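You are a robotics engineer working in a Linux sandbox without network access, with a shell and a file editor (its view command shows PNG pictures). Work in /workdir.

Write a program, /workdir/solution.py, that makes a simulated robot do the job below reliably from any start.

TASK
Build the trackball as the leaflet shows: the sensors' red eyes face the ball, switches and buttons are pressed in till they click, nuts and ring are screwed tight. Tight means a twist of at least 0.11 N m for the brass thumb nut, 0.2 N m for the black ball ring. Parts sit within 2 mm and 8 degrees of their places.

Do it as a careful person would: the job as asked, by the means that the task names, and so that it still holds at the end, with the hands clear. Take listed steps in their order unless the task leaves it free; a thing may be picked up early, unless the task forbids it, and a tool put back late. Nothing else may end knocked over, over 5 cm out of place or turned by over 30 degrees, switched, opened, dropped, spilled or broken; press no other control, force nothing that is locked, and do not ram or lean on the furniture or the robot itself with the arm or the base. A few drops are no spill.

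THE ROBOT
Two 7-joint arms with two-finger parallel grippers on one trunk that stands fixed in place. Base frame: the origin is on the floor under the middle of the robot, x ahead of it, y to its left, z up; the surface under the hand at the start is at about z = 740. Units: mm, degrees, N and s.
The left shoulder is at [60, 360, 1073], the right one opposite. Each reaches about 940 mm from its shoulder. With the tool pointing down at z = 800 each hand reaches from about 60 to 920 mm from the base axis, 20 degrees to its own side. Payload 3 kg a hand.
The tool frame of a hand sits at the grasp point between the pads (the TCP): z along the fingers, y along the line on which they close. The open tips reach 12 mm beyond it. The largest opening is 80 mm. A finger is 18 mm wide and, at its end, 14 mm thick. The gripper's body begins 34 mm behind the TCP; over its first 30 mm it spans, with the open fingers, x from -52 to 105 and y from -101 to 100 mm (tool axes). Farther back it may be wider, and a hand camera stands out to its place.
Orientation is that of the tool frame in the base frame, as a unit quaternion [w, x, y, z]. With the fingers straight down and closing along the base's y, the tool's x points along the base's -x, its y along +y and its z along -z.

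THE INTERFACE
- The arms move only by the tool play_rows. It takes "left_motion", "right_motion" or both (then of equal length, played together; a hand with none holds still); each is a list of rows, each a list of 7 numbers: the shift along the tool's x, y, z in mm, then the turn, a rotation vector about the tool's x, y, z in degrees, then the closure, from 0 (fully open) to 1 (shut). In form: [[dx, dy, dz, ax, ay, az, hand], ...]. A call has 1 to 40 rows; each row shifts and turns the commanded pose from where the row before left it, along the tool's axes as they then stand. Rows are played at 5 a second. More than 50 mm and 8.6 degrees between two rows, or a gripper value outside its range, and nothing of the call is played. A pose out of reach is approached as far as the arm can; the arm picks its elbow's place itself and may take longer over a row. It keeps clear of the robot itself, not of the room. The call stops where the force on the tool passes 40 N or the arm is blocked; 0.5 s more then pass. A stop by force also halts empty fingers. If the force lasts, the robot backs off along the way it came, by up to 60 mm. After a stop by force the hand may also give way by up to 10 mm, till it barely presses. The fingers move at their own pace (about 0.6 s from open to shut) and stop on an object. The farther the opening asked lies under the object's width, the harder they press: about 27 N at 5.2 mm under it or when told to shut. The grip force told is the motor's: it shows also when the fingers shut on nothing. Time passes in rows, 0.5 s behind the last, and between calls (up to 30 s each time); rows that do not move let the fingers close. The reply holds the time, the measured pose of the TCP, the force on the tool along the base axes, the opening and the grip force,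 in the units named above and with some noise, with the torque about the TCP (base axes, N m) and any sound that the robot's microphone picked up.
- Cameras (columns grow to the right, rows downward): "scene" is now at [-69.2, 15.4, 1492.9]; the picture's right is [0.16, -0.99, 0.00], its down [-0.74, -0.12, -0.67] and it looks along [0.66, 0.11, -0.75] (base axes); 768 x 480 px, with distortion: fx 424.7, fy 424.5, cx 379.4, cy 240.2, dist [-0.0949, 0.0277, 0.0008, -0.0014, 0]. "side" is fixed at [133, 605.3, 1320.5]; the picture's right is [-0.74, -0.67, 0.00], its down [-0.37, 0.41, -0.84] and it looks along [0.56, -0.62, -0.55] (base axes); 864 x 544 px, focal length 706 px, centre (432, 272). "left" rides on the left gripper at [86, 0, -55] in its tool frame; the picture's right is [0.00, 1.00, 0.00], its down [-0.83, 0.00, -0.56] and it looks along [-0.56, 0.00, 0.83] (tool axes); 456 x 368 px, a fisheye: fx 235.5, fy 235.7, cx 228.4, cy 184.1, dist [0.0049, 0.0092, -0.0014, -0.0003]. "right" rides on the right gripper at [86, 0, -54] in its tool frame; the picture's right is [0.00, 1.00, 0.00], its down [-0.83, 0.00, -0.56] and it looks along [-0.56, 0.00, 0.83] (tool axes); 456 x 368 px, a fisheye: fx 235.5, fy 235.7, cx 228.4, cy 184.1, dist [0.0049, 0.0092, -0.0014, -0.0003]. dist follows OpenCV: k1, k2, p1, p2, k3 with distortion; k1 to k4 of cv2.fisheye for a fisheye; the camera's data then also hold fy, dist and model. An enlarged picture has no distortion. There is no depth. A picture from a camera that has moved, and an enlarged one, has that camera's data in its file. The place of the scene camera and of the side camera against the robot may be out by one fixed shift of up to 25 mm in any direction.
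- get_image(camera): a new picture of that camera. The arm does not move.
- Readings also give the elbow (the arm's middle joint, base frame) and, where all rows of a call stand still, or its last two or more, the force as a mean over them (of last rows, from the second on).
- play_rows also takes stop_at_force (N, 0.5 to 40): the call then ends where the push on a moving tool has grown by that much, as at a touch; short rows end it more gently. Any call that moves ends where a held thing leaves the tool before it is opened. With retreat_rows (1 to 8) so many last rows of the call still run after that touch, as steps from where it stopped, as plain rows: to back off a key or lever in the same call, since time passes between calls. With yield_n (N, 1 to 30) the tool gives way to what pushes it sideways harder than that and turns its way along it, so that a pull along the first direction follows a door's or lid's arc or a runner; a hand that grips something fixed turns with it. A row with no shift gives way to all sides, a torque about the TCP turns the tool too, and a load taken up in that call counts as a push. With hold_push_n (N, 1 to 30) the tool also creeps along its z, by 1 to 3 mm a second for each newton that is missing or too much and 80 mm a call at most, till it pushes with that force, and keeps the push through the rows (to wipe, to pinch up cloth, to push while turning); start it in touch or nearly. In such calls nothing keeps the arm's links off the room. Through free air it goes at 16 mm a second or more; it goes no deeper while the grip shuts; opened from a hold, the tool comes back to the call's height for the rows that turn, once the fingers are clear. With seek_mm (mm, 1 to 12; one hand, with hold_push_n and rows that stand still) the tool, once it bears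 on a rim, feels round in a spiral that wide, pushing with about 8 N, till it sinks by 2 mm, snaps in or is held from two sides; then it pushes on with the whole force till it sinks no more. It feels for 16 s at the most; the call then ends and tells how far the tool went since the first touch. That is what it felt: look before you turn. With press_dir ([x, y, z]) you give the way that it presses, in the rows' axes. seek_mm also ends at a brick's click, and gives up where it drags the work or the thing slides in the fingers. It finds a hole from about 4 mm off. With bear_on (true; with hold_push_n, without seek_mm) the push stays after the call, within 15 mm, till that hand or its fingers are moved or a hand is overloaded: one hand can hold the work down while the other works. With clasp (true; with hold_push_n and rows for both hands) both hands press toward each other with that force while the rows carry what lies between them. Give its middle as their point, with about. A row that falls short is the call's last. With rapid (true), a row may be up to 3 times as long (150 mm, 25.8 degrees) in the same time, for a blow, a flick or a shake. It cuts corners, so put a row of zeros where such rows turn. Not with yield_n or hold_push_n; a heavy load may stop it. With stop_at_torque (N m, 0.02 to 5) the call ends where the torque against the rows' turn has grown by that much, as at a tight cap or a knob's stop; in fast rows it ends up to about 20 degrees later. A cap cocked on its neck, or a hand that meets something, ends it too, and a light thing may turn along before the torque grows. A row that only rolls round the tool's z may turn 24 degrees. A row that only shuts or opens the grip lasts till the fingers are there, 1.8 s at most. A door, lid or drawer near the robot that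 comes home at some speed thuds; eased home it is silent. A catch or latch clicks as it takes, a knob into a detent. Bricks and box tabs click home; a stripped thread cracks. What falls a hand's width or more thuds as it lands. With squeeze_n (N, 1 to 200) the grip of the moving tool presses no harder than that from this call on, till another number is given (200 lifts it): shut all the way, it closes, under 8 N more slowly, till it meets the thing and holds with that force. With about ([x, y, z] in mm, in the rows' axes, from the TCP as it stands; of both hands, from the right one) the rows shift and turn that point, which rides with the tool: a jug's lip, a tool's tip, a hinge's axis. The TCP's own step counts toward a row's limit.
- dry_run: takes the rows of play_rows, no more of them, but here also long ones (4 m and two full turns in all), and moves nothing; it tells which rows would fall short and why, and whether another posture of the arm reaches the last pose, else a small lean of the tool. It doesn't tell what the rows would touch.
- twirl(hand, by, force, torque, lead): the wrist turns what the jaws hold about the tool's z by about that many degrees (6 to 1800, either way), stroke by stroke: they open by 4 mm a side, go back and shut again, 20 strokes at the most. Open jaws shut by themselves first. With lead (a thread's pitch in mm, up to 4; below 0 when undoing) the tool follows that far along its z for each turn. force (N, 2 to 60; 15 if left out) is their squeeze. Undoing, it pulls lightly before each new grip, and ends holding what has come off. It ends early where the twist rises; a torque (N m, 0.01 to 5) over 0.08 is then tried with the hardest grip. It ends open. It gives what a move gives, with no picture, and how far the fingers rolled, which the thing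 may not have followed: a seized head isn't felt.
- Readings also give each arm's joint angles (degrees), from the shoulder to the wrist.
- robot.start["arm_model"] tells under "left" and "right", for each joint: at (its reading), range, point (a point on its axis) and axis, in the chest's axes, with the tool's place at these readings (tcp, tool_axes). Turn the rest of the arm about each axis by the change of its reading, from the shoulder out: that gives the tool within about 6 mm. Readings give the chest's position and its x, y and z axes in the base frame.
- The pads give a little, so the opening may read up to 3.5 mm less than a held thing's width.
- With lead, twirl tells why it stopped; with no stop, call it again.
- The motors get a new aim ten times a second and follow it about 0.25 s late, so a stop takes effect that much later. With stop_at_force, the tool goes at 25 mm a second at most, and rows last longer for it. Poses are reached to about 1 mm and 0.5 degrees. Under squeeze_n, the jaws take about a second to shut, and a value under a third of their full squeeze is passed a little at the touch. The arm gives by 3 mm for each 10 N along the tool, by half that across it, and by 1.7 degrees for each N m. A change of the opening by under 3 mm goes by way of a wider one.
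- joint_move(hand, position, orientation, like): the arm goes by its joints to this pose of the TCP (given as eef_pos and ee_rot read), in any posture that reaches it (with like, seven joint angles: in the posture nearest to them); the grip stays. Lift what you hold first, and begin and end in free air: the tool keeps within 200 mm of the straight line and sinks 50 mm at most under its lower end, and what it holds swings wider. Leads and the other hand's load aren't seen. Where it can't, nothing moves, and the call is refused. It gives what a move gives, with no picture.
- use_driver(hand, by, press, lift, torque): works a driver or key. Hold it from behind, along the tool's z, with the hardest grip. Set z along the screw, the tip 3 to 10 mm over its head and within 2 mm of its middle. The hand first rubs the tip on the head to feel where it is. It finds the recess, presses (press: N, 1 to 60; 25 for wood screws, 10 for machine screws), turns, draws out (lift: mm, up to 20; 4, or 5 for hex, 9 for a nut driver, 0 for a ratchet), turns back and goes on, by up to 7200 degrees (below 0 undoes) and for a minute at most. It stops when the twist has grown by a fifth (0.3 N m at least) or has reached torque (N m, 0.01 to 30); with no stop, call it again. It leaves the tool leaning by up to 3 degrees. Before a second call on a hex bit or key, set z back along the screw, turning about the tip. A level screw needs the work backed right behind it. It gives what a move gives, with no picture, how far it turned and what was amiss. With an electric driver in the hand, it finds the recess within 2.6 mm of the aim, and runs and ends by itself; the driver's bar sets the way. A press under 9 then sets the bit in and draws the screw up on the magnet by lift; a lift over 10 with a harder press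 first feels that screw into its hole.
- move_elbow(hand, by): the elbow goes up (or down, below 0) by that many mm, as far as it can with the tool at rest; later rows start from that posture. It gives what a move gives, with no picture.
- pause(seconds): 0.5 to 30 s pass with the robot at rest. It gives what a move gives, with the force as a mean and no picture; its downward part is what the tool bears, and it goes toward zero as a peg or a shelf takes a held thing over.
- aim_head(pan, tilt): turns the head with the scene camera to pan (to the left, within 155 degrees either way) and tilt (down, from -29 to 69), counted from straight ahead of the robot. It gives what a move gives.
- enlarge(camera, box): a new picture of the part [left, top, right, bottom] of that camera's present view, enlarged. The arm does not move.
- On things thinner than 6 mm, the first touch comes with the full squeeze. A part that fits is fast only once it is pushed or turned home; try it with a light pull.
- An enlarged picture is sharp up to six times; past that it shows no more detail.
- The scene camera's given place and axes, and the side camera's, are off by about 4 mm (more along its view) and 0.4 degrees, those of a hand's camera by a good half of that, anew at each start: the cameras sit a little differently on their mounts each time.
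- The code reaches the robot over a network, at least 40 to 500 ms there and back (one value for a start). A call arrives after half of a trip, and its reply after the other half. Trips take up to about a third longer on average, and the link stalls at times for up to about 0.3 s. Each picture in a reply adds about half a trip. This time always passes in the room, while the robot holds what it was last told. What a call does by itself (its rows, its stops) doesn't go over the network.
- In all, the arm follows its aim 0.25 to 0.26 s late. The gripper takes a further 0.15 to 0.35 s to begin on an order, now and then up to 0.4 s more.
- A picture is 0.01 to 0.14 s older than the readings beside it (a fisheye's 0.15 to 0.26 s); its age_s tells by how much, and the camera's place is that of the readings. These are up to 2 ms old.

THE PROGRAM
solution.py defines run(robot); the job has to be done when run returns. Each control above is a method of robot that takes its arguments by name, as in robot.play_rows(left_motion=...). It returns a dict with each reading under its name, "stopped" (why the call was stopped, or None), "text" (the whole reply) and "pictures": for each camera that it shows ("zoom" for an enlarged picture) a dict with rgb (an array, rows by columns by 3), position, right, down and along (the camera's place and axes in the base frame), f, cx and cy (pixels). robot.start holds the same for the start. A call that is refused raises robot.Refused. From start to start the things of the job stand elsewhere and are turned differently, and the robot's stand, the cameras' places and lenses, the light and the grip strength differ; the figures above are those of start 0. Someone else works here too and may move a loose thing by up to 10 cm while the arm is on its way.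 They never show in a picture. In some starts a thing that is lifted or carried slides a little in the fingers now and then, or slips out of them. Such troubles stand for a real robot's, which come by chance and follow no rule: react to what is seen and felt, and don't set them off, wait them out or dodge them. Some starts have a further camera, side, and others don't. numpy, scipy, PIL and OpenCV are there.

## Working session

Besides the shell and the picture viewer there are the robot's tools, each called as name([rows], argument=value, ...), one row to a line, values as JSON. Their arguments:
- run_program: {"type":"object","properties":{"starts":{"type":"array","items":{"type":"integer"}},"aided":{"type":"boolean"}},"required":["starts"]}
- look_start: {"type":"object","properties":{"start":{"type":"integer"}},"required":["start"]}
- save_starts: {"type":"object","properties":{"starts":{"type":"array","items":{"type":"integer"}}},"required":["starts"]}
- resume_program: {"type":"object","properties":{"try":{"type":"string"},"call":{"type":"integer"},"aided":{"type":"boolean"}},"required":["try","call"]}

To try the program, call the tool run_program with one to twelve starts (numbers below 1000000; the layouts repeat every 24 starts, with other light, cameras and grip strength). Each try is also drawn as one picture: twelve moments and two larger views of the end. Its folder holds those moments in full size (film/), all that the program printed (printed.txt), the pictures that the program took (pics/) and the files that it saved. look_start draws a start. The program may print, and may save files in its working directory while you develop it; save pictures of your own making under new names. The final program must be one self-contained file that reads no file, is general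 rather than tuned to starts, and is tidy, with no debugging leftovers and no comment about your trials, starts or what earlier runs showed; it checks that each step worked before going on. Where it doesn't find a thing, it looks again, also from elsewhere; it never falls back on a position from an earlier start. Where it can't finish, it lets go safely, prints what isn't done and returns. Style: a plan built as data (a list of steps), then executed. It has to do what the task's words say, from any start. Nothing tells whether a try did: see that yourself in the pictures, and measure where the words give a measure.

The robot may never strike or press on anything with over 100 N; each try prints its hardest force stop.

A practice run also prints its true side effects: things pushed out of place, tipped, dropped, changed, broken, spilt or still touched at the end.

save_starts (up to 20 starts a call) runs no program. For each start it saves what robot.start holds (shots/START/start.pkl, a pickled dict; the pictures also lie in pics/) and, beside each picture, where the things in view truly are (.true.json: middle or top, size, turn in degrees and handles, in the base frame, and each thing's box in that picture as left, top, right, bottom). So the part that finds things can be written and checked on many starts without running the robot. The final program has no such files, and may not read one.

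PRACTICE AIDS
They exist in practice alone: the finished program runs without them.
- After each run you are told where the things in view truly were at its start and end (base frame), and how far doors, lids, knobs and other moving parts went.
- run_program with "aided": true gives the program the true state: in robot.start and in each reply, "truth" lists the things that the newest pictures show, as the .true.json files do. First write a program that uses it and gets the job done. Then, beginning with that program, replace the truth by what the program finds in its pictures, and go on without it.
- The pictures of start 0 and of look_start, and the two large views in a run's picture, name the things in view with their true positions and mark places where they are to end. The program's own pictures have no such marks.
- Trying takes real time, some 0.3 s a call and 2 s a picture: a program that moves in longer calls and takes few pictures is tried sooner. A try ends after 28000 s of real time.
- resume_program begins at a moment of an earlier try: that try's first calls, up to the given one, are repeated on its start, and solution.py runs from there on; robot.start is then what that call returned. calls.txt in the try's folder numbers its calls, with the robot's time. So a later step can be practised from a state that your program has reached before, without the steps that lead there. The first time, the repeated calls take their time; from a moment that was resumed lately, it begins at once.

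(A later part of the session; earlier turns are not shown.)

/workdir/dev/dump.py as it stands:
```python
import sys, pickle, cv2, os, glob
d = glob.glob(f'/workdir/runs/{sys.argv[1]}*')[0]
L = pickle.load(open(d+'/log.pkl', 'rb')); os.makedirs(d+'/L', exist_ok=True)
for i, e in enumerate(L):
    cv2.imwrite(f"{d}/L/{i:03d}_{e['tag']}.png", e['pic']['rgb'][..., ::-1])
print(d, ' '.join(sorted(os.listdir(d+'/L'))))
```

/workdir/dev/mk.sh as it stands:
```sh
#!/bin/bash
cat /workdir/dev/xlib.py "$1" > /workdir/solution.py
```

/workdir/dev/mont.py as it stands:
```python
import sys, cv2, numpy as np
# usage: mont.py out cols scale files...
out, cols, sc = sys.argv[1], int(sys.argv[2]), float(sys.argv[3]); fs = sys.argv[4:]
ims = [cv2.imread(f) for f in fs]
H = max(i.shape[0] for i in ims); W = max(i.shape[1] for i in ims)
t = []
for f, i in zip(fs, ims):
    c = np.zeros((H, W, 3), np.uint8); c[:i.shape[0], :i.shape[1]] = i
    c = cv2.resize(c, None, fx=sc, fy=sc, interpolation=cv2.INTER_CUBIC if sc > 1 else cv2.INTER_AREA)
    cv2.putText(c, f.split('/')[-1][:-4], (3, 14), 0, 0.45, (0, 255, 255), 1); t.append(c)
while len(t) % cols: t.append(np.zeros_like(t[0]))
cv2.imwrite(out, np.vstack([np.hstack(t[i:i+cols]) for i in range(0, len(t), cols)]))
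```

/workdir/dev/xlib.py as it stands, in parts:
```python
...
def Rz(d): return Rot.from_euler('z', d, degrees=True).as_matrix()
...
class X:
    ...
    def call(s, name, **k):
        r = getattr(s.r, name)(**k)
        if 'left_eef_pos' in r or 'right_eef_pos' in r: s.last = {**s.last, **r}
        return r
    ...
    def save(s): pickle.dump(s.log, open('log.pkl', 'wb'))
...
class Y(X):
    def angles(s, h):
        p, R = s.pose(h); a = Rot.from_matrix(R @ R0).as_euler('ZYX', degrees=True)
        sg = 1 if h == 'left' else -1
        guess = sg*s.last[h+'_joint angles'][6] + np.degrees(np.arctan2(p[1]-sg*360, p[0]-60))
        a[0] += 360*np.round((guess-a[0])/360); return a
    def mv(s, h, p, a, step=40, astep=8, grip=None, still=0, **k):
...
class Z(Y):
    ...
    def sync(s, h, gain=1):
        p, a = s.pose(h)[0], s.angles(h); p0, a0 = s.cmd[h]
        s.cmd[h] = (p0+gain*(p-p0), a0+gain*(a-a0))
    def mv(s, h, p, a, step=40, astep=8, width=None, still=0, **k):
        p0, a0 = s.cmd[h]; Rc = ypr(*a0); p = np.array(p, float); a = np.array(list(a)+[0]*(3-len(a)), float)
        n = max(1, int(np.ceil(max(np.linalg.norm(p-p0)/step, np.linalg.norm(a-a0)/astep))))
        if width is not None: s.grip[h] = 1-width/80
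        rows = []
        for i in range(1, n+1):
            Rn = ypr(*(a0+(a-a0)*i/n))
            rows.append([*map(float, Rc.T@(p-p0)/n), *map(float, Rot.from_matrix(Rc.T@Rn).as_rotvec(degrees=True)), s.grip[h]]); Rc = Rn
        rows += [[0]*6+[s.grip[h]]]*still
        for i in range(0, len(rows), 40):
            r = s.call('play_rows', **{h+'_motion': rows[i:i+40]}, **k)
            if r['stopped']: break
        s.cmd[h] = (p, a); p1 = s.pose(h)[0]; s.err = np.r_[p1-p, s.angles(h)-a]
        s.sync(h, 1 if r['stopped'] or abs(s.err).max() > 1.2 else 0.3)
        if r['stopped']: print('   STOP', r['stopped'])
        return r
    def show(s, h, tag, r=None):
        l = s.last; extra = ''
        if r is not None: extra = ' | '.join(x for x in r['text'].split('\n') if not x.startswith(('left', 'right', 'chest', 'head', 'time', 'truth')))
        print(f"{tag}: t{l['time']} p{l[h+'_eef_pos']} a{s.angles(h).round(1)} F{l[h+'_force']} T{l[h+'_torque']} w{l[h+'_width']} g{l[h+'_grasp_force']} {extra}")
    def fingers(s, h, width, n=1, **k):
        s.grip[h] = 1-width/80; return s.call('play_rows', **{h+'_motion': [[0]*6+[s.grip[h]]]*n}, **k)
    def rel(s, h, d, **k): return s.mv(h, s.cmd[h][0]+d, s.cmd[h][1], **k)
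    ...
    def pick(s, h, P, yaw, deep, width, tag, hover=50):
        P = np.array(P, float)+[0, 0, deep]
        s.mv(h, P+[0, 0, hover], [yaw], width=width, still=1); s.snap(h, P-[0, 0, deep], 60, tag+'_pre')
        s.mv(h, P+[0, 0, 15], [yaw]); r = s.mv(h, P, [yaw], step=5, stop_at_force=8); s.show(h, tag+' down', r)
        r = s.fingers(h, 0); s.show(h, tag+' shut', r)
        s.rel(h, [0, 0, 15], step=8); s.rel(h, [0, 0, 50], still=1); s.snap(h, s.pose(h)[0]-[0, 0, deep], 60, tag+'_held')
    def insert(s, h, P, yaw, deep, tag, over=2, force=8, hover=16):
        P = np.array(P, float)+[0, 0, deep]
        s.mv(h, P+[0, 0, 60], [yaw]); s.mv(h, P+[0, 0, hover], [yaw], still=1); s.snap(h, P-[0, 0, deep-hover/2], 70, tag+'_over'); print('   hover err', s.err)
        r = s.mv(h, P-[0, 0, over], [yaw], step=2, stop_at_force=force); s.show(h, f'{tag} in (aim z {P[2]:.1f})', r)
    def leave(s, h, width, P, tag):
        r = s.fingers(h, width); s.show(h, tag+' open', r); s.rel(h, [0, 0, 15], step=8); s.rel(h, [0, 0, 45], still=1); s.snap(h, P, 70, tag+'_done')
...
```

```bash
cd /workdir
cat > dev/e9.py <<'EOF'
def full(r): print('   >>', r['stopped'], '||', ' | '.join(x for x in r['text'].split('\n') if not x.startswith(('left_', 'right_', 'chest', 'head', 'truth'))))
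def run(robot):
    x = Z(robot); B = np.array([632.2, 17.8, 759.4]); Rb = Rz(1)
    x.mv('right', [480, -380, 1050], [0])
    h = 'left'; top = 25.5
    x.mv(h, [566, 180, 900], [0])
    x.pick(h, [566, 180, 756], 0, 11.5, 32, 'nut2')
    T = B+Rb@[66, 38, top+9]
    x.mv(h, T+[0, 0, 80], [50])
    x.insert(h, T, 50, 11.5, 'nut2', force=5, over=0)
    p = x.cmd[h][0].copy()
    for j in range(9):
        x.fingers(h, 0, squeeze_n=15)
        r = x.call('play_rows', left_motion=[[0, 0, 0, 0, 0, 22.5, 1]]*12, stop_at_torque=0.06); x.show(h, f'stroke{j}', r)
        if r['stopped']:
            x.sync(h); break
        x.cmd[h][1][0] -= 270
        x.fingers(h, 26)
        r = x.call('play_rows', left_motion=[[0, 0, 0, 0, 0, -22.5, 1-26/80]]*12+[[0, 0, .6, 0, 0, 0, 1-26/80]]); x.cmd[h][1][0] += 270; x.cmd[h][0][2] -= .6
    x.fingers(h, 26); x.mv(h, x.cmd[h][0], [50]); x.fingers(h, 0, squeeze_n=200)
    for j in range(14):
        r = x.mv(h, x.cmd[h][0], [x.cmd[h][1][0]-4], astep=2, still=1); t1 = r['left_torque']
        r = x.call('pause', seconds=1.0); x.show(h, f'tq{j} {t1}', r)
        if abs(r['left_torque'][2]) > 0.17: break
    x.leave(h, 30, T, 'nut2')
    x.fingers(h, 60, squeeze_n=200)
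    x.mv(h, [792, 195, 860], [0])
    x.pick(h, [792, 195, 769], 0, 6, 64, 'ball')
    C = B+Rb@[26, 0, 0]
    x.insert(h, C+[0, 0, 36], 0, 6, 'ball', force=5, over=4)
    x.leave(h, 52, C+[0, 0, 30], 'ball')
    x.save()
EOF
sh dev/mk.sh dev/e9.py; tail -3 runs/010_start0/calls.txt
```

```text
202 615.8 s play_rows
203 617.1 s play_rows
204 617.4 s enlarge
```

resume_program(try="runs/010_start0", call=204)

```text
start 0: the program ran to its end; ended at 798 s after 98 calls; force stops 0; side effects: none; picture: runs/011_start0/film.png
truly, at the start (base frame, mm): steel roller middle [568.0, 138.0, 759.0], turned -90.0 degrees; steel roller middle [616.0, 138.0, 759.0], turned -90.0 degrees; steel roller middle [664.0, 138.0, 759.0], turned -90.0 degrees; blue sensor middle [745.0, -107.0, 757.0], turned -140.0 degrees; blue sensor middle [644.0, -209.0, 757.0], turned 175.0 degrees; grey scroll wheel middle [732.0, 138.0, 763.0], turned -90.0 degrees; trackball cover middle [603.0, -110.0, 762.0], turned 89.0 degrees; yellow ball middle [792.0, 195.0, 769.0], turned -137.0 degrees; teal click switch middle [495.0, 189.0, 749.0], turned -169.0 degrees; teal click switch middle [704.0, 339.0, 749.0], turned 129.0 degrees; brass thumb nut middle [566.0, 180.0, 756.0], turned 80.0 degrees; brass thumb nut middle [593.0, -210.0, 756.0], turned -56.0 degrees; brass thumb nut middle [741.0, -11.0, 756.0], turned 1.0 degrees; black ball ring middle [760.0, -166.0, 752.0], turned -90.0 degrees; red button middle [397.0, 170.0, 749.0], turned -17.0 degrees; red button middle [498.0, 286.0, 749.0], turned -108.0 degrees
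truly, at the end (base frame, mm): steel roller middle [648.0, 0.0, 769.0], turned -29.0 degrees; steel roller middle [679.0, 18.0, 769.0], turned -89.0 degrees; blue sensor middle [677.0, -13.0, 769.0], turned -149.0 degrees; grey scroll wheel middle [598.0, 18.0, 776.0], turned -89.0 degrees; trackball cover middle [632.0, 17.0, 774.0], turned -89.0 degrees; yellow ball middle [658.0, 18.0, 786.0], turned -137.0 degrees; brass thumb nut middle [697.0, 57.0, 794.0], turned 106.0 degrees; brass thumb nut middle [565.0, 17.0, 794.0], turned -73.0 degrees; brass thumb nut middle [698.0, -19.0, 794.0], turned -11.0 degrees; black ball ring middle [760.0, -166.0, 752.0], turned -90.0 degrees; red button middle [397.0, 170.0, 749.0], turned -17.0 degrees; red button middle [498.0, 286.0, 749.0], turned -108.0 degrees; trackball chassis middle [632.0, 18.0, 769.0], turned -89.0 degrees; green work board middle [772.0, 20.0, 753.0], turned -90.0 degrees; leaflet middle [923.0, 20.0, 880.0], turned -90.0 degrees; folded teal t-shirt middle [630.0, -453.0, 769.0], turned -179.0 degrees
.   0.1] F[0.2, 0.8, 0.4] T[0.01, -0.03, 0.03] w16.5 g26.8 
tq2 [-0.02, -0.03, 0.08]: t735.3 p[697.0, 56.6, 807.3] a[38.2  0.   0. ] F[0.8, -0.2, -0.2] T[-0.01, -0.01, 0.06] w16.5 g26.9 
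tq3 [-0.03, -0.06, 0.07]: t738.4 p[697.0, 56.6, 807.3] a[34.2 -0.   0.1] F[-1.2, -0.1, -0.3] T[-0.06, -0.01, 0.04] w16.5 g27.4 
tq4 [0.01, -0.03, 0.09]: t741.5 p[697.0, 56.7, 807.2] a[30.1  0.   0. ] F[1.7, -1.3, 0.8] T[0.0, -0.06, 0.04] w16.5 g27.8 
tq5 [0.03, 0.02, 0.14]: t744.7 p[696.9, 56.6, 807.2] a[26.2 -0.   0.1] F[1.0, -0.7, 0.3] T[0.03, -0.04, -0.01] w16.5 g27.2 
tq6 [0.04, 0.01, 0.08]: t748.0 p[696.8, 56.8, 807.3] a[22.3 -0.1 -0. ] F[-1.0, 1.1, 1.0] T[-0.13, -0.03, 0.06] w16.4 g27.1 
tq7 [0.03, -0.02, 0.08]: t751.3 p[696.8, 56.7, 807.4] a[18.3 -0.1 -0. ] F[-0.5, -0.1, -0.3] T[0.01, 0.0, -0.01] w16.8 g27.2 
tq8 [0.01, 0.0, 0.03]: t754.6 p[696.9, 56.8, 807.4] a[13.9 -0.1 -0. ] F[-0.5, 0.1, 0.9] T[0.04, -0.01, 0.03] w16.5 g26.8 
tq9 [0.05, 0.02, -0.03]: t757.8 p[697.0, 56.9, 807.4] a[10.2 -0.1 -0. ] F[1.7, -0.8, -0.5] T[0.01, -0.07, -0.06] w16.8 g26.9 
tq10 [0.07, 0.05, 0.12]: t761.1 p[696.8, 56.9, 807.4] a[ 6.4 -0.1 -0. ] F[-0.7, -1.4, 0.6] T[0.03, -0.04, 0.02] w16.8 g26.7 
tq11 [-0.08, 0.03, 0.05]: t764.4 p[696.8, 56.9, 807.4] a[ 2.3 -0.1 -0. ] F[0.4, -0.3, 0.8] T[0.12, 0.0, 0.01] w16.8 g26.5 
tq12 [-0.03, -0.03, 0.15]: t767.6 p[697.0, 57.0, 807.4] a[-1.5 -0.1  0. ] F[-1.3, -0.1, 0.7] T[-0.21, 0.0, 0.07] w16.6 g26.9 
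tq13 [-0.04, 0.01, 0.05]: t770.9 p[696.9, 57.0, 807.5] a[-5.7  0.2 -0. ] F[-0.1, 1.0, 0.6] T[-0.03, 0.01, 0.06] w16.6 g27.0 
nut2 open: t772.2 p[696.9, 57.0, 807.5] a[-5.7  0.1 -0. ] F[-0.8, -0.2, -0.6] T[0.03, -0.02, 0.01] w30.0 g0.0 
ball down: t782.0 p[792.4, 195.3, 775.2] a[-0.2 -0.2  0. ] F[-0.8, 0.0, 1.2] T[0.01, -0.03, 0.0] w63.7 g0.0 
ball shut: t783.8 p[792.5, 195.4, 774.3] a[ 0.2 -0.2 -0. ] F[-0.4, 0.1, -0.2] T[0.01, -0.02, 0.03] w42.9 g26.8 
   hover err [-0.5  -0.25  0.7   0.11 -0.23 -0.  ]
   STOP stopped in row 11 (left hand): the force on the tool changed by as much as was asked; the commanded pose now lies on the row's line, as far along as the tool got
ball in (aim z 801.4): t793.4 p[658.1, 17.4, 800.7] a[0.1 0.2 0. ] F[-0.1, 0.0, -1.2] T[-0.01, 0.01, -0.02] w42.9 g27.0 stopped in row 11 (left hand): the force on the tool changed by as much as was asked; the commanded pose now lies on the row's line, as far along as the tool got
ball open: t794.8 p[658.1, 17.4, 800.6] a[0.1 0.2 0. ] F[0.3, -0.5, -0.8] T[0.0, -0.01, -0.01] w51.9 g0.1
```

```bash
cd /workdir; head -20 runs/011_start0/printed.txt | cut -c1-330; tail -3 runs/011_start0/calls.txt; python dev/dump.py 011_start0;  python dev/mont.py /tmp/m.png 4 0.8 runs/011_start0/L/*.png
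```

```text
   STOP stopped in row 4 (left hand): the force on the tool changed by as much as was asked; the commanded pose now lies on the row's line, as far along as the tool got
nut2 down: t627.6 p[566.6, 179.5, 769.6] a[0.1 0.2 0.1] F[-0.5, -0.4, 0.8] T[-0.01, 0.02, 0.01] w31.6 g0.1 stopped in row 4 (left hand): the force on the tool changed by as much as was asked; the commanded pose now lies on the row's line, as far along as the tool got
nut2 shut: t629.0 p[566.6, 179.4, 769.6] a[0.  0.2 0.1] F[0.6, -0.5, 0.4] T[-0.01, -0.01, 0.03] w16.9 g26.8 
   hover err [ 0.27 -0.45 -0.9   0.21  0.2  -0.16]
   STOP stopped in row 7 (left hand): the force on the tool changed by as much as was asked; the commanded pose now lies on the row's line, as far along as the tool got
nut2 in (aim z 805.4): t638.8 p[697.7, 57.0, 811.7] a[50.2  0.2 -0.2] F[0.0, -0.2, 0.8] T[-0.01, -0.02, -0.02] w16.9 g26.8 stopped in row 7 (left hand): the force on the tool changed by as much as was asked; the commanded pose now lies on the row's line, as far along as the tool got
stroke0: t643.4 p[697.3, 57.0, 811.3] a[-220.     0.1   -0. ] F[0.8, -0.7, -3.6] T[0.03, -0.03, -0.02] w16.8 g16.6 
stroke1: t653.8 p[697.2, 57.1, 810.8] a[-220.     0.3   -0.2] F[-0.4, 0.5, 0.4] T[-0.03, -0.02, -0.02] w17.0 g13.1 
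stroke2: t663.9 p[696.9, 57.2, 810.9] a[-220.1    0.1   -0.3] F[-2.4, 2.9, 1.1] T[-0.02, 0.03, 0.05] w16.9 g13.2 
stroke3: t674.3 p[697.5, 56.8, 809.6] a[-219.8    0.4   -0.2] F[0.1, -0.2, -1.7] T[-0.02, -0.04, 0.03] w17.0 g12.8 
stroke4: t685.3 p[697.2, 57.2, 808.9] a[-220.1    0.1   -0.3] F[0.4, -0.5, -1.0] T[-0.03, -0.01, -0.04] w17.0 g13.2 
stroke5: t695.5 p[697.0, 57.4, 809.4] a[-220.3   -0.1   -0.2] F[-4.1, 0.1, 0.1] T[0.03, 0.04, -0.01] w17.2 g13.4 
stroke6: t705.9 p[697.3, 57.1, 808.1] a[-220.     0.    -0.3] F[0.0, -0.1, -0.6] T[0.02, 0.0, 0.0] w17.0 g12.9 
stroke7: t715.6 p[697.3, 56.7, 807.1] a[-220.     0.2   -0.2] F[0.4, 0.9, 0.6] T[-0.01, 0.02, -0.05] w17.1 g12.6 stopped in row 12 (left hand): the torque grew by the amount asked; the commanded pose is now the measured one
tq0 [0.0, -0.03, -0.01]: t729.0 p[697.0, 56.6, 807.3] a[46.2  0.   0. ] F[0.0, 1.1, -0.8] T[-0.03, 0.01, 0.0] w16.5 g27.1 
tq1 [0.01, 0.01, 0.04]: t732.0 p[697.0, 56.6, 807.3] a[42.1 -0.   0.1] F[0.2, 0.8, 0.4] T[0.01, -0.03, 0.03] w16.5 g26.8 
tq2 [-0.02, -0.03, 0.08]: t735.3 p[697.0, 56.6, 807.3] a[38.2  0.   0. ] F[0.8, -0.2, -0.2] T[-0.01, -0.01, 0.06] w16.5 g26.9 
tq3 [-0.03, -0.06, 0.07]: t738.4 p[697.0, 56.6, 807.3] a[34.2 -0.   0.1] F[-1.2, -0.1, -0.3] T[-0.06, -0.01, 0.04] w16.5 g27.4 
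tq4 [0.01, -0.03, 0.09]: t741.5 p[697.0, 56.7, 807.2] a[30.1  0.   0. ] F[1.7, -1.3, 0.8] T[0.0, -0.06, 0.04] w16.5 g27.8 
tq5 [0.03, 0.02, 0.14]: t744.7 p[696.9, 56.6, 807.2] a[26.2 -0.   0.1] F[1.0, -0.7, 0.3] T[0.03, -0.04, -0.01] w16.5 g27.2 
300 795.9 s play_rows
301 797.3 s play_rows
302 797.5 s enlarge
/workdir/runs/011_start0 000_nut2_pre.png 001_nut2_held.png 002_nut2_over.png 003_nut2_done.png 004_ball_pre.png 005_ball_held.png 006_ball_over.png 007_ball_done.png
```

View /tmp/m.png

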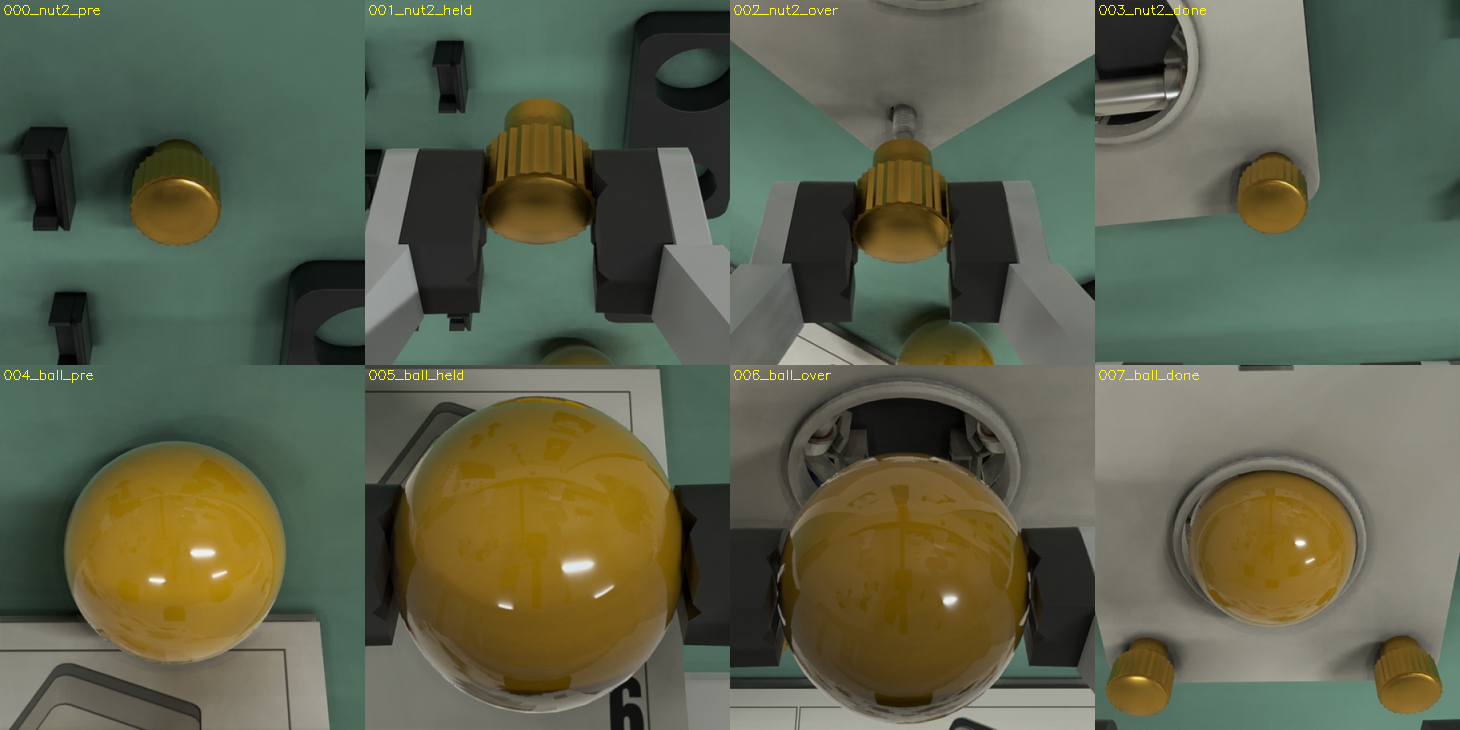

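```bash
cd /workdir
cat > dev/e10.py <<'EOF'
def full(r): print('   >>', ' | '.join(x for x in r['text'].split('\n') if not x.startswith(('left_', 'right_', 'chest', 'head', 'truth'))))
def truth(x, h, names):
    r = x.call('get_image', camera='scene'); r2 = x.call('get_image', camera=h); out = {}
    for t in list(r.get('truth', []))+list(r2.get('truth', [])):
        if any(n in str(t.get('name', t)) for n in names): out[str(t.get('name'))+str(np.round(np.array(t.get('middle', [0, 0]))[:2], -1))] = (t.get('middle'), {k: v for k, v in t.items() if 'turn' in k})
    print('   truth', out)
def run(robot):
    x = Z(robot); B = np.array([632., 17.6, 759.4]); Rb = Rz(1)
    h = 'left'
    T = np.array([697, 57, 793.9])
    x.mv(h, T+[0, 0, 60], [0], width=30); x.mv(h, T+[0, 0, 9], [0], step=10, stop_at_force=8)
    r = x.call('get_image', camera=h); print(r['truth'])
    r = x.call('twirl', hand=h, by=-60, force=40); full(r); truth(x, h, ['nut', 'chassis'])
    for tq in (0.05, 0.08, 0.11, 0.14, 0.17, 0.2, 0.25, 0.3, 0.4):
        r = x.call('twirl', hand=h, by=120, force=15, torque=tq, lead=0.8); print('torque', tq); full(r); truth(x, h, ['nut', 'chassis'])
    x.save()
EOF
sh dev/mk.sh dev/e10.py
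```

```text
(no output)
```

resume_program(try="runs/011_start0", call=302, aided=true)

```text
start 0: the program ran to its end; ended at 956 s after 33 calls; force stops 0; side effects: none; picture: runs/012_start0/film.png
truly, at the start (base frame, mm): steel roller middle [568.0, 138.0, 759.0], turned -90.0 degrees; steel roller middle [616.0, 138.0, 759.0], turned -90.0 degrees; steel roller middle [664.0, 138.0, 759.0], turned -90.0 degrees; blue sensor middle [745.0, -107.0, 757.0], turned -140.0 degrees; blue sensor middle [644.0, -209.0, 757.0], turned 175.0 degrees; grey scroll wheel middle [732.0, 138.0, 763.0], turned -90.0 degrees; trackball cover middle [603.0, -110.0, 762.0], turned 89.0 degrees; yellow ball middle [792.0, 195.0, 769.0], turned -137.0 degrees; teal click switch middle [495.0, 189.0, 749.0], turned -169.0 degrees; teal click switch middle [704.0, 339.0, 749.0], turned 129.0 degrees; brass thumb nut middle [566.0, 180.0, 756.0], turned 80.0 degrees; brass thumb nut middle [593.0, -210.0, 756.0], turned -56.0 degrees; brass thumb nut middle [741.0, -11.0, 756.0], turned 1.0 degrees; black ball ring middle [760.0, -166.0, 752.0], turned -90.0 degrees; red button middle [397.0, 170.0, 749.0], turned -17.0 degrees; red button middle [498.0, 286.0, 749.0], turned -108.0 degrees
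truly, at the end (base frame, mm): steel roller middle [648.0, 0.0, 769.0], turned -29.0 degrees; steel roller middle [679.0, 19.0, 769.0], turned -89.0 degrees; blue sensor middle [677.0, -13.0, 769.0], turned -149.0 degrees; grey scroll wheel middle [598.0, 18.0, 776.0], turned -89.0 degrees; trackball cover middle [633.0, 18.0, 774.0], turned -89.0 degrees; yellow ball middle [658.0, 19.0, 786.0], turned -137.0 degrees; brass thumb nut middle [698.0, 57.0, 794.0], turned 107.0 degrees; brass thumb nut middle [565.0, 17.0, 794.0], turned -73.0 degrees; brass thumb nut middle [699.0, -19.0, 794.0], turned -11.0 degrees; black ball ring middle [760.0, -166.0, 752.0], turned -90.0 degrees; red button middle [397.0, 170.0, 749.0], turned -17.0 degrees; red button middle [498.0, 286.0, 749.0], turned -108.0 degrees; trackball chassis middle [632.0, 18.0, 769.0], turned -89.0 degrees; green work board middle [772.0, 20.0, 753.0], turned -90.0 degrees; leaflet middle [923.0, 20.0, 880.0], turned -90.0 degrees; folded teal t-shirt middle [630.0, -453.0, 769.0], turned -179.0 degrees
-19.0, 794.0], 'size': [18.0, 18.0, 18.0], 'yaw': -11.0, 'tilt': 0, 'foot_top_z': [785.0, 803.0]}, {'name': 'black ball ring', 'centre': [760.0, -166.0, 752.0], 'size': [58.0, 58.0, 10.0], 'yaw': -90.0, 'tilt': 0, 'foot_top_z': [747.0, 757.0]}, {'name': 'red button', 'centre': [397.0, 170.0, 749.0], 'size': [28.0, 28.0, 18.0], 'yaw': -17.0, 'tilt': 0, 'foot_top_z': [740.0, 758.0]}, {'name': 'red button', 'centre': [498.0, 286.0, 749.0], 'size': [28.0, 28.0, 18.0], 'yaw': -108.0, 'tilt': 0, 'foot_top_z': [740.0, 758.0]}, {'name': 'trackball chassis', 'centre': [632.0, 18.0, 769.0], 'size': [102.0, 158.0, 44.0], 'yaw': -89.0, 'tilt': 0, 'foot_top_z': [747.0, 791.0]}, {'name': 'green work board', 'centre':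 [772.0, 20.0, 753.0], 'size': [560.0, 500.0, 25.0], 'yaw': -90.0, 'tilt': 0, 'foot_top_z': [740.0, 765.0]}]
   >> time: 816.5 | fingers rolled: -60.0 | strokes: 2
   truth {'brass thumb nut[0 0]': (None, {}), 'trackball chassis[0 0]': (None, {})}
torque 0.05
   >> time: 830.0 | fingers rolled: 22.0 | strokes: 2 | stopped: the twist at the wrist rose to the torque asked for
   truth {'brass thumb nut[0 0]': (None, {}), 'trackball chassis[0 0]': (None, {})}
torque 0.08
   >> time: 842.7 | fingers rolled: 2.0 | strokes: 2 | stopped: the twist at the wrist rose to the torque asked for
   truth {'brass thumb nut[0 0]': (None, {}), 'trackball chassis[0 0]': (None, {})}
torque 0.11
   >> time: 855.7 | fingers rolled: 2.0 | strokes: 2 | stopped: the twist at the wrist rose to the torque asked for
   truth {'brass thumb nut[0 0]': (None, {}), 'trackball chassis[0 0]': (None, {})}
torque 0.14
   >> time: 876.8 | fingers rolled: 120.0 | strokes: 3
   truth {'brass thumb nut[0 0]': (None, {}), 'trackball chassis[0 0]': (None, {})}
torque 0.17
   >> time: 887.5 | fingers rolled: 120.0 | strokes: 2
   truth {'brass thumb nut[0 0]': (None, {}), 'trackball chassis[0 0]': (None, {})}
torque 0.2
   >> time: 905.3 | fingers rolled: 120.0 | strokes: 2
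   truth {'brass thumb nut[0 0]': (None, {}), 'trackball chassis[0 0]': (None, {})}
torque 0.25
   >> time: 921.8 | fingers rolled: 120.0 | strokes: 2
   truth {'brass thumb nut[0 0]': (None, {}), 'trackball chassis[0 0]': (None, {})}
torque 0.3
   >> time: 939.2 | fingers rolled: 120.0 | strokes: 2
   truth {'brass thumb nut[0 0]': (None, {}), 'trackball chassis[0 0]': (None, {})}
torque 0.4
   >> time: 955.4 | fingers rolled: 120.0 | strokes: 2
   truth {'brass thumb nut[0 0]': (None, {}), 'trackball chassis[0 0]': (None, {})}
```

```bash
cd /workdir; cat > dev/e10.py <<'EOF'
def full(r): return ' | '.join(x for x in r['text'].split('\n') if not x.startswith(('left_', 'right_', 'chest', 'head', 'truth', 'time')))[:90]
def truth(x, h, P):
    r = x.call('get_image', camera=h); out = []
    for t in r.get('truth', []):
        if 'nut' in t['name'] and np.linalg.norm(np.array(t['centre'])-P) < 10 or 'chassis' in t['name']: out.append((t['centre'], t['yaw']))
    return out
def run(robot):
    x = Z(robot); h = 'left'
    T = np.array([697, 57, 793.9])
    x.mv(h, T+[0, 0, 60], [60], width=30); x.mv(h, T+[0, 0, 9], [60], step=10, stop_at_force=8)
    print(truth(x, h, T))
    x.fingers(h, 0, squeeze_n=200)
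    for j in range(5):
        r = x.mv(h, x.cmd[h][0], [x.cmd[h][1][0]+(5 if j else -20)], astep=2); print('loosen', r['left_torque'], x.angles(h)[0].round(1), truth(x, h, T))
    for j in range(9):
        r = x.mv(h, x.cmd[h][0], [x.cmd[h][1][0]-5], astep=2); print('tighten', r['left_torque'], x.angles(h)[0].round(1), truth(x, h, T))
    for deep in (14, 11.5, 9, 6.5, 4):
        x.fingers(h, 26); x.mv(h, T+[0, 0, deep], [60], step=4); x.fingers(h, 0); tq = []
        for j in range(10):
            r = x.mv(h, x.cmd[h][0], [x.cmd[h][1][0]-6], astep=6); tq.append(r['left_torque'][2])
        res = []
        for lim in (0.1, 0.12, 0.14, 0.16, 0.18, 0.22):
            x.fingers(h, 26); x.mv(h, T+[0, 0, deep], [60], step=4); x.fingers(h, 0)
            r = x.mv(h, x.cmd[h][0], [30], astep=2, stop_at_torque=lim); res.append((lim, round(60-x.angles(h)[0])))
            if not r['stopped']: break
        print('deep', deep, 'w', r['left_width'], 'mean tq', np.mean(tq).round(3), tq, res, truth(x, h, T))
EOF
sed -i "s/if r\['stopped'\]: print('   STOP', r\['stopped'\])/if r['stopped'] and 'torque' not in r['stopped']: print('   STOP', r['stopped'][:60])/" dev/xlib.py; sh dev/mk.sh dev/e10.py
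```

```text
(no output)
```

resume_program(try="runs/011_start0", call=302, aided=true)

```text
start 0: the program ran to its end; ended at 1096 s after 218 calls; force stops 0; side effects: tb nut0 is still touched; picture: runs/013_start0/film.png
truly, at the start (base frame, mm): steel roller middle [568.0, 138.0, 759.0], turned -90.0 degrees; steel roller middle [616.0, 138.0, 759.0], turned -90.0 degrees; steel roller middle [664.0, 138.0, 759.0], turned -90.0 degrees; blue sensor middle [745.0, -107.0, 757.0], turned -140.0 degrees; blue sensor middle [644.0, -209.0, 757.0], turned 175.0 degrees; grey scroll wheel middle [732.0, 138.0, 763.0], turned -90.0 degrees; trackball cover middle [603.0, -110.0, 762.0], turned 89.0 degrees; yellow ball middle [792.0, 195.0, 769.0], turned -137.0 degrees; teal click switch middle [495.0, 189.0, 749.0], turned -169.0 degrees; teal click switch middle [704.0, 339.0, 749.0], turned 129.0 degrees; brass thumb nut middle [566.0, 180.0, 756.0], turned 80.0 degrees; brass thumb nut middle [593.0, -210.0, 756.0], turned -56.0 degrees; brass thumb nut middle [741.0, -11.0, 756.0], turned 1.0 degrees; black ball ring middle [760.0, -166.0, 752.0], turned -90.0 degrees; red button middle [397.0, 170.0, 749.0], turned -17.0 degrees; red button middle [498.0, 286.0, 749.0], turned -108.0 degrees
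truly, at the end (base frame, mm): steel roller middle [648.0, 1.0, 769.0], turned -29.0 degrees; grey scroll wheel middle [598.0, 19.0, 776.0], turned -89.0 degrees; trackball cover middle [633.0, 19.0, 774.0], turned -89.0 degrees; yellow ball middle [658.0, 20.0, 786.0], turned -137.0 degrees; teal click switch middle [598.0, 49.0, 768.0], turned 90.0 degrees; teal click switch middle [598.0, -11.0, 769.0], turned 91.0 degrees; brass thumb nut middle [698.0, 58.0, 794.0], turned 90.0 degrees; brass thumb nut middle [565.0, 19.0, 794.0], turned -73.0 degrees; brass thumb nut middle [699.0, -18.0, 794.0], turned -11.0 degrees; black ball ring middle [760.0, -166.0, 752.0], turned -90.0 degrees; red button middle [397.0, 170.0, 749.0], turned -17.0 degrees; red button middle [498.0, 286.0, 749.0], turned -108.0 degrees; trackball chassis middle [632.0, 20.0, 769.0], turned -89.0 degrees; green work board middle [772.0, 20.0, 753.0], turned -90.0 degrees; leaflet middle [923.0, 20.0, 880.0], turned -90.0 degrees; folded teal t-shirt middle [630.0, -453.0, 769.0], turned -179.0 degrees
[([697.0, 57.0, 794.0], 106.0), ([632.0, 18.0, 769.0], -89.0)]
loosen [0.03, 0.01, 0.12] 40.2 [([698.0, 57.0, 794.0], 105.0), ([632.0, 18.0, 769.0], -89.0)]
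loosen [-0.02, 0.03, 0.0] 44.7 [([698.0, 57.0, 794.0], 105.0), ([632.0, 18.0, 769.0], -89.0)]
loosen [-0.03, -0.03, -0.08] 49.7 [([698.0, 57.0, 794.0], 105.0), ([632.0, 18.0, 769.0], -89.0)]
loosen [0.02, -0.1, -0.11] 54.6 [([698.0, 57.0, 794.0], 108.0), ([632.0, 18.0, 769.0], -89.0)]
loosen [-0.1, -0.06, -0.05] 59.5 [([698.0, 57.0, 794.0], 113.0), ([632.0, 18.0, 769.0], -89.0)]
tighten [0.07, 0.02, 0.07] 55.2 [([698.0, 57.0, 794.0], 112.0), ([632.0, 18.0, 769.0], -89.0)]
tighten [-0.02, 0.0, 0.19] 50.1 [([698.0, 57.0, 794.0], 109.0), ([632.0, 18.0, 769.0], -89.0)]
tighten [0.08, 0.06, 0.13] 45.3 [([698.0, 57.0, 794.0], 106.0), ([632.0, 18.0, 769.0], -89.0)]
tighten [0.02, -0.04, 0.08] 40.1 [([698.0, 57.0, 794.0], 106.0), ([632.0, 18.0, 769.0], -89.0)]
tighten [0.0, -0.02, 0.07] 35.2 [([698.0, 57.0, 794.0], 106.0), ([632.0, 18.0, 769.0], -89.0)]
tighten [0.02, -0.03, 0.05] 29.9 [([698.0, 57.0, 794.0], 105.0), ([632.0, 18.0, 769.0], -89.0)]
tighten [-0.03, 0.04, 0.13] 25.2 [([698.0, 57.0, 794.0], 105.0), ([632.0, 18.0, 769.0], -89.0)]
tighten [0.06, 0.01, 0.17] 20.0 [([698.0, 57.0, 794.0], 105.0), ([632.0, 18.0, 769.0], -89.0)]
tighten [-0.04, 0.01, 0.13] 15.2 [([698.0, 57.0, 794.0], 104.0), ([632.0, 18.0, 769.0], -89.0)]
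deep 14 w 16.9 mean tq 0.084 [0.04, 0.14, 0.11, 0.05, -0.01, 0.13, 0.12, 0.11, 0.04, 0.11] [(0.1, 1), (0.12, 1), (0.14, 19), (0.16, 17), (0.18, 21), (0.22, 30)] [([697.0, 58.0, 794.0], 99.0), ([632.0, 19.0, 769.0], -89.0)]
deep 11.5 w 16.7 mean tq 0.095 [0.06, 0.01, 0.1, 0.17, 0.1, 0.08, 0.13, 0.1, 0.08, 0.12] [(0.1, 0), (0.12, 0), (0.14, 1), (0.16, 0), (0.18, 1), (0.22, 30)] [([698.0, 57.0, 794.0], 96.0), ([632.0, 19.0, 769.0], -89.0)]
deep 9 w 16.7 mean tq 0.109 [0.09, 0.09, 0.05, 0.12, 0.17, 0.11, 0.06, 0.17, 0.14, 0.09] [(0.1, 1), (0.12, 1), (0.14, 1), (0.16, 1), (0.18, 3), (0.22, 30)] [([697.0, 58.0, 794.0], 94.0), ([632.0, 19.0, 769.0], -89.0)]
deep 6.5 w 16.6 mean tq 0.109 [0.17, 0.11, 0.09, 0.03, 0.09, 0.06, 0.08, 0.16, 0.18, 0.12] [(0.1, 1), (0.12, 1), (0.14, 1), (0.16, 3), (0.18, 5), (0.22, 30)] [([698.0, 58.0, 794.0], 92.0), ([632.0, 19.0, 769.0], -89.0)]
deep 4 w 16.7 mean tq 0.104 [0.13, 0.15, 0.04, 0.06, 0.16, 0.17, 0.0, 0.04, 0.17, 0.12] [(0.1, 4), (0.12, 2), (0.14, 5), (0.16, 5), (0.18, 30)] [([698.0, 58.0, 794.0], 90.0), ([632.0, 20.0, 769.0], -89.0)]
```

```bash
cd /workdir; cat runs/013_start0/printed.txt | cut -c1-330
```

```text
[([697.0, 57.0, 794.0], 106.0), ([632.0, 18.0, 769.0], -89.0)]
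loosen [0.03, 0.01, 0.12] 40.2 [([698.0, 57.0, 794.0], 105.0), ([632.0, 18.0, 769.0], -89.0)]
loosen [-0.02, 0.03, 0.0] 44.7 [([698.0, 57.0, 794.0], 105.0), ([632.0, 18.0, 769.0], -89.0)]
loosen [-0.03, -0.03, -0.08] 49.7 [([698.0, 57.0, 794.0], 105.0), ([632.0, 18.0, 769.0], -89.0)]
loosen [0.02, -0.1, -0.11] 54.6 [([698.0, 57.0, 794.0], 108.0), ([632.0, 18.0, 769.0], -89.0)]
loosen [-0.1, -0.06, -0.05] 59.5 [([698.0, 57.0, 794.0], 113.0), ([632.0, 18.0, 769.0], -89.0)]
tighten [0.07, 0.02, 0.07] 55.2 [([698.0, 57.0, 794.0], 112.0), ([632.0, 18.0, 769.0], -89.0)]
tighten [-0.02, 0.0, 0.19] 50.1 [([698.0, 57.0, 794.0], 109.0), ([632.0, 18.0, 769.0], -89.0)]
tighten [0.08, 0.06, 0.13] 45.3 [([698.0, 57.0, 794.0], 106.0), ([632.0, 18.0, 769.0], -89.0)]
tighten [0.02, -0.04, 0.08] 40.1 [([698.0, 57.0, 794.0], 106.0), ([632.0, 18.0, 769.0], -89.0)]
tighten [0.0, -0.02, 0.07] 35.2 [([698.0, 57.0, 794.0], 106.0), ([632.0, 18.0, 769.0], -89.0)]
tighten [0.02, -0.03, 0.05] 29.9 [([698.0, 57.0, 794.0], 105.0), ([632.0, 18.0, 769.0], -89.0)]
tighten [-0.03, 0.04, 0.13] 25.2 [([698.0, 57.0, 794.0], 105.0), ([632.0, 18.0, 769.0], -89.0)]
tighten [0.06, 0.01, 0.17] 20.0 [([698.0, 57.0, 794.0], 105.0), ([632.0, 18.0, 769.0], -89.0)]
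tighten [-0.04, 0.01, 0.13] 15.2 [([698.0, 57.0, 794.0], 104.0), ([632.0, 18.0, 769.0], -89.0)]
deep 14 w 16.9 mean tq 0.084 [0.04, 0.14, 0.11, 0.05, -0.01, 0.13, 0.12, 0.11, 0.04, 0.11] [(0.1, 1), (0.12, 1), (0.14, 19), (0.16, 17), (0.18, 21), (0.22, 30)] [([697.0, 58.0, 794.0], 99.0), ([632.0, 19.0, 769.0], -89.0)]
deep 11.5 w 16.7 mean tq 0.095 [0.06, 0.01, 0.1, 0.17, 0.1, 0.08, 0.13, 0.1, 0.08, 0.12] [(0.1, 0), (0.12, 0), (0.14, 1), (0.16, 0), (0.18, 1), (0.22, 30)] [([698.0, 57.0, 794.0], 96.0), ([632.0, 19.0, 769.0], -89.0)]
deep 9 w 16.7 mean tq 0.109 [0.09, 0.09, 0.05, 0.12, 0.17, 0.11, 0.06, 0.17, 0.14, 0.09] [(0.1, 1), (0.12, 1), (0.14, 1), (0.16, 1), (0.18, 3), (0.22, 30)] [([697.0, 58.0, 794.0], 94.0), ([632.0, 19.0, 769.0], -89.0)]
deep 6.5 w 16.6 mean tq 0.109 [0.17, 0.11, 0.09, 0.03, 0.09, 0.06, 0.08, 0.16, 0.18, 0.12] [(0.1, 1), (0.12, 1), (0.14, 1), (0.16, 3), (0.18, 5), (0.22, 30)] [([698.0, 58.0, 794.0], 92.0), ([632.0, 19.0, 769.0], -89.0)]
deep 4 w 16.7 mean tq 0.104 [0.13, 0.15, 0.04, 0.06, 0.16, 0.17, 0.0, 0.04, 0.17, 0.12] [(0.1, 4), (0.12, 2), (0.14, 5), (0.16, 5), (0.18, 30)] [([698.0, 58.0, 794.0], 90.0), ([632.0, 20.0, 769.0], -89.0)]
```

```bash
cd /workdir
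cat > dev/e11.py <<'EOF'
def full(r): return ' | '.join(x for x in r['text'].split('\n') if not x.startswith(('left_', 'right_', 'chest', 'head', 'truth', 'time')))[:90]
def truth(x, h):
    r = x.call('get_image', camera='side'); out = []
    for t in r.get('truth', []):
        if 'ring' in t['name'] or 'chassis' in t['name']: out.append((t['centre'], t['yaw']))
    return out
def run(robot):
    x = Z(robot); B = np.array([632., 17.6, 759.4]); Rb = Rz(1)
    x.mv('left', [480, 380, 1050], [0]); h = 'right'
    x.mv(h, [760, -166, 900], [0])
    x.pick(h, [760, -166, 752], 0, 8.2, 74, 'ring')
    C = B+Rb@[26, 0, 30.5]
    x.mv(h, C+[0, 0, 80], [200])
    x.insert(h, C, 200, 8.2, 'ring', force=5, over=0, hover=22)
    print(truth(x, h))
    for j in range(6):
        x.fingers(h, 0)
        r = x.call('play_rows', right_motion=[[0, 0, 0, 0, 0, 15, 1]]*18, stop_at_torque=0.1, hold_push_n=5); x.show(h, f'stroke{j}', r); print(truth(x, h))
        x.sync(h)
        if r['stopped']: break
        x.fingers(h, 64); p = x.cmd[h][0].copy(); x.rel(h, [0, 0, 20]); x.mv(h, p+[0, 0, 20], [200]); x.mv(h, p, [200], step=8, stop_at_force=8)
    for tq in (0.15, 0.2, 0.25, 0.3, 0.35):
        x.fingers(h, 62); p = x.cmd[h][0].copy(); x.rel(h, [0, 0, 20]); x.mv(h, p+[0, 0, 20], [20]); x.mv(h, p, [20], step=8, stop_at_force=8); x.fingers(h, 0)
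        r = x.call('play_rows', right_motion=[[0, 0, 0, 0, 0, 3, 1]]*20, stop_at_torque=tq, hold_push_n=12); x.show(h, f'tq{tq}', r); print(truth(x, h)); x.sync(h)
    x.leave(h, 62, C, 'ring')
    x.mv(h, [480, -380, 1050], [0]); h = 'left'
    for i, (P, v) in enumerate([([397, 170, 749], -30), ([498, 286, 749], 30)]):
        x.mv(h, np.array(P)+[0, 0, 120], [0])
        x.pick(h, P, 0, 11.5, 42, f'button{i}')
        T = B+Rb@[-34, v, 25.5+1.4]
        x.insert(h, T, 0, 11.5, f'button{i}', force=15, over=3)
        x.leave(h, 36, T, f'button{i}')
    x.save()
EOF
sh dev/mk.sh dev/e11.py
```

```text
(no output)
```

resume_program(try="runs/011_start0", call=302, aided=true)

```text
start 0: the program ran to its end; ended at 943 s after 100 calls; force stops 0; side effects: none; picture: runs/014_start0/film.png
truly, at the start (base frame, mm): steel roller middle [568.0, 138.0, 759.0], turned -90.0 degrees; steel roller middle [616.0, 138.0, 759.0], turned -90.0 degrees; steel roller middle [664.0, 138.0, 759.0], turned -90.0 degrees; blue sensor middle [745.0, -107.0, 757.0], turned -140.0 degrees; blue sensor middle [644.0, -209.0, 757.0], turned 175.0 degrees; grey scroll wheel middle [732.0, 138.0, 763.0], turned -90.0 degrees; trackball cover middle [603.0, -110.0, 762.0], turned 89.0 degrees; yellow ball middle [792.0, 195.0, 769.0], turned -137.0 degrees; teal click switch middle [495.0, 189.0, 749.0], turned -169.0 degrees; teal click switch middle [704.0, 339.0, 749.0], turned 129.0 degrees; brass thumb nut middle [566.0, 180.0, 756.0], turned 80.0 degrees; brass thumb nut middle [593.0, -210.0, 756.0], turned -56.0 degrees; brass thumb nut middle [741.0, -11.0, 756.0], turned 1.0 degrees; black ball ring middle [760.0, -166.0, 752.0], turned -90.0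 degrees; red button middle [397.0, 170.0, 749.0], turned -17.0 degrees; red button middle [498.0, 286.0, 749.0], turned -108.0 degrees
truly, at the end (base frame, mm): grey scroll wheel middle [598.0, 18.0, 776.0], turned -90.0 degrees; trackball cover middle [633.0, 18.0, 774.0], turned -89.0 degrees; yellow ball middle [658.0, 19.0, 786.0], turned -137.0 degrees; teal click switch middle [598.0, 48.0, 768.0], turned 91.0 degrees; teal click switch middle [599.0, -12.0, 769.0], turned 91.0 degrees; brass thumb nut middle [698.0, 57.0, 794.0], turned 106.0 degrees; brass thumb nut middle [565.0, 17.0, 794.0], turned -72.0 degrees; brass thumb nut middle [699.0, -19.0, 794.0], turned -11.0 degrees; black ball ring middle [659.0, 18.0, 790.0], turned -70.0 degrees; red button middle [599.0, -13.0, 787.0], turned -17.0 degrees; red button middle [598.0, 47.0, 787.0], turned -106.0 degrees; trackball chassis middle [632.0, 18.0, 769.0], turned -89.0 degrees; green work board middle [772.0, 20.0, 753.0], turned -90.0 degrees; leaflet middle [923.0, 20.0, 880.0], turned -90.0 degrees; folded teal t-shirt middle [630.0, -453.0, 769.0], turned -179.0 degrees; folded teal t-shirt middle [634.0, -459.0, 749.0], turned 179.0 degrees
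 -89.0)]
tq0.2: t865.0 p[659.5, 18.3, 799.4] a[15.4  0.   0. ] F[-1.0, -0.7, 0.7] T[-0.06, -0.05, -0.23] w57.5 g26.3 stopped in row 3 (right hand): the torque grew by the amount asked; the commanded pose is now the measured one
[([658.0, 18.0, 790.0], -54.0), ([632.0, 18.0, 769.0], -89.0)]
tq0.25: t873.2 p[659.7, 18.4, 798.9] a[16.4 -0.1 -0. ] F[-0.2, 0.2, 0.6] T[-0.04, -0.04, -0.2] w57.8 g26.8 stopped in row 3 (right hand): the torque grew by the amount asked; the commanded pose is now the measured one
[([658.0, 18.0, 790.0], -58.0), ([632.0, 18.0, 769.0], -89.0)]
tq0.3: t881.6 p[659.9, 18.4, 799.3] a[16.4 -0.2 -0. ] F[-1.0, -0.1, 1.4] T[-0.01, -0.02, -0.24] w58.0 g26.9 stopped in row 3 (right hand): the torque grew by the amount asked; the commanded pose is now the measured one
[([659.0, 18.0, 790.0], -61.0), ([632.0, 18.0, 769.0], -89.0)]
tq0.35: t890.6 p[659.9, 18.1, 799.1] a[11.9 -0.1 -0. ] F[-0.1, 0.9, 0.0] T[0.0, -0.01, -0.17] w57.9 g26.6 stopped in row 4 (right hand): the torque grew by the amount asked; the commanded pose is now the measured one
[([659.0, 18.0, 790.0], -70.0), ([632.0, 18.0, 769.0], -89.0)]
ring open: t892.3 p[660.0, 18.2, 798.5] a[11.9 -0.1 -0. ] F[-0.3, 0.4, -0.5] T[-0.01, 0.03, 0.0] w62.0 g0.0 
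button0 down: t905.2 p[396.1, 169.2, 759.9] a[-0.3  0.1  0.1] F[-0.1, 0.5, 0.2] T[-0.01, -0.05, 0.01] w41.8 g0.1 
button0 shut: t907.0 p[396.5, 169.4, 760.0] a[-0.3 -0.1 -0.3] F[0.5, 0.7, 0.3] T[0.01, 0.01, -0.02] w26.7 g27.2 
   hover err [-0.43  0.09 -0.2   0.11 -0.    0.11]
   STOP stopped in row 10 (left hand): the force on the tool changed
button0 in (aim z 797.8): t916.8 p[598.9, -13.4, 801.9] a[ 0.2 -0.1  0.2] F[-1.5, -0.6, 1.3] T[0.05, 0.0, -0.01] w26.7 g27.0 stopped in row 10 (left hand): the force on the tool changed by as much as was asked; the commanded pose now lies on the row's line, as far along as the tool got
button0 open: t918.1 p[598.7, -12.5, 801.8] a[ 0.2 -0.2 -0.1] F[0.3, 1.8, 2.0] T[0.03, 0.03, 0.0] w36.1 g0.3 
button1 down: t927.3 p[499.3, 286.1, 760.1] a[0.1 0.2 0.1] F[-0.1, -0.2, 0.1] T[-0.02, -0.02, -0.01] w41.7 g0.0 
button1 shut: t929.1 p[499.3, 286.0, 760.0] a[0.1 0.2 0.1] F[-0.2, -0.6, 0.2] T[-0.02, 0.01, 0.05] w26.6 g26.6 
   hover err [-0.58  0.9  -0.3  -0.23 -0.11 -0.11]
button1 in (aim z 797.8): t938.6 p[599.0, 47.2, 801.5] a[-0.1 -0.3 -0.8] F[0.8, 2.1, 13.2] T[-0.3, 0.09, -0.03] w26.6 g26.7 
button1 open: t940.4 p[599.0, 47.2, 801.6] a[-0.2 -0.3 -0.9] F[-0.2, 0.1, 1.4] T[-0.03, 0.0, -0.05] w35.6 g0.0
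```

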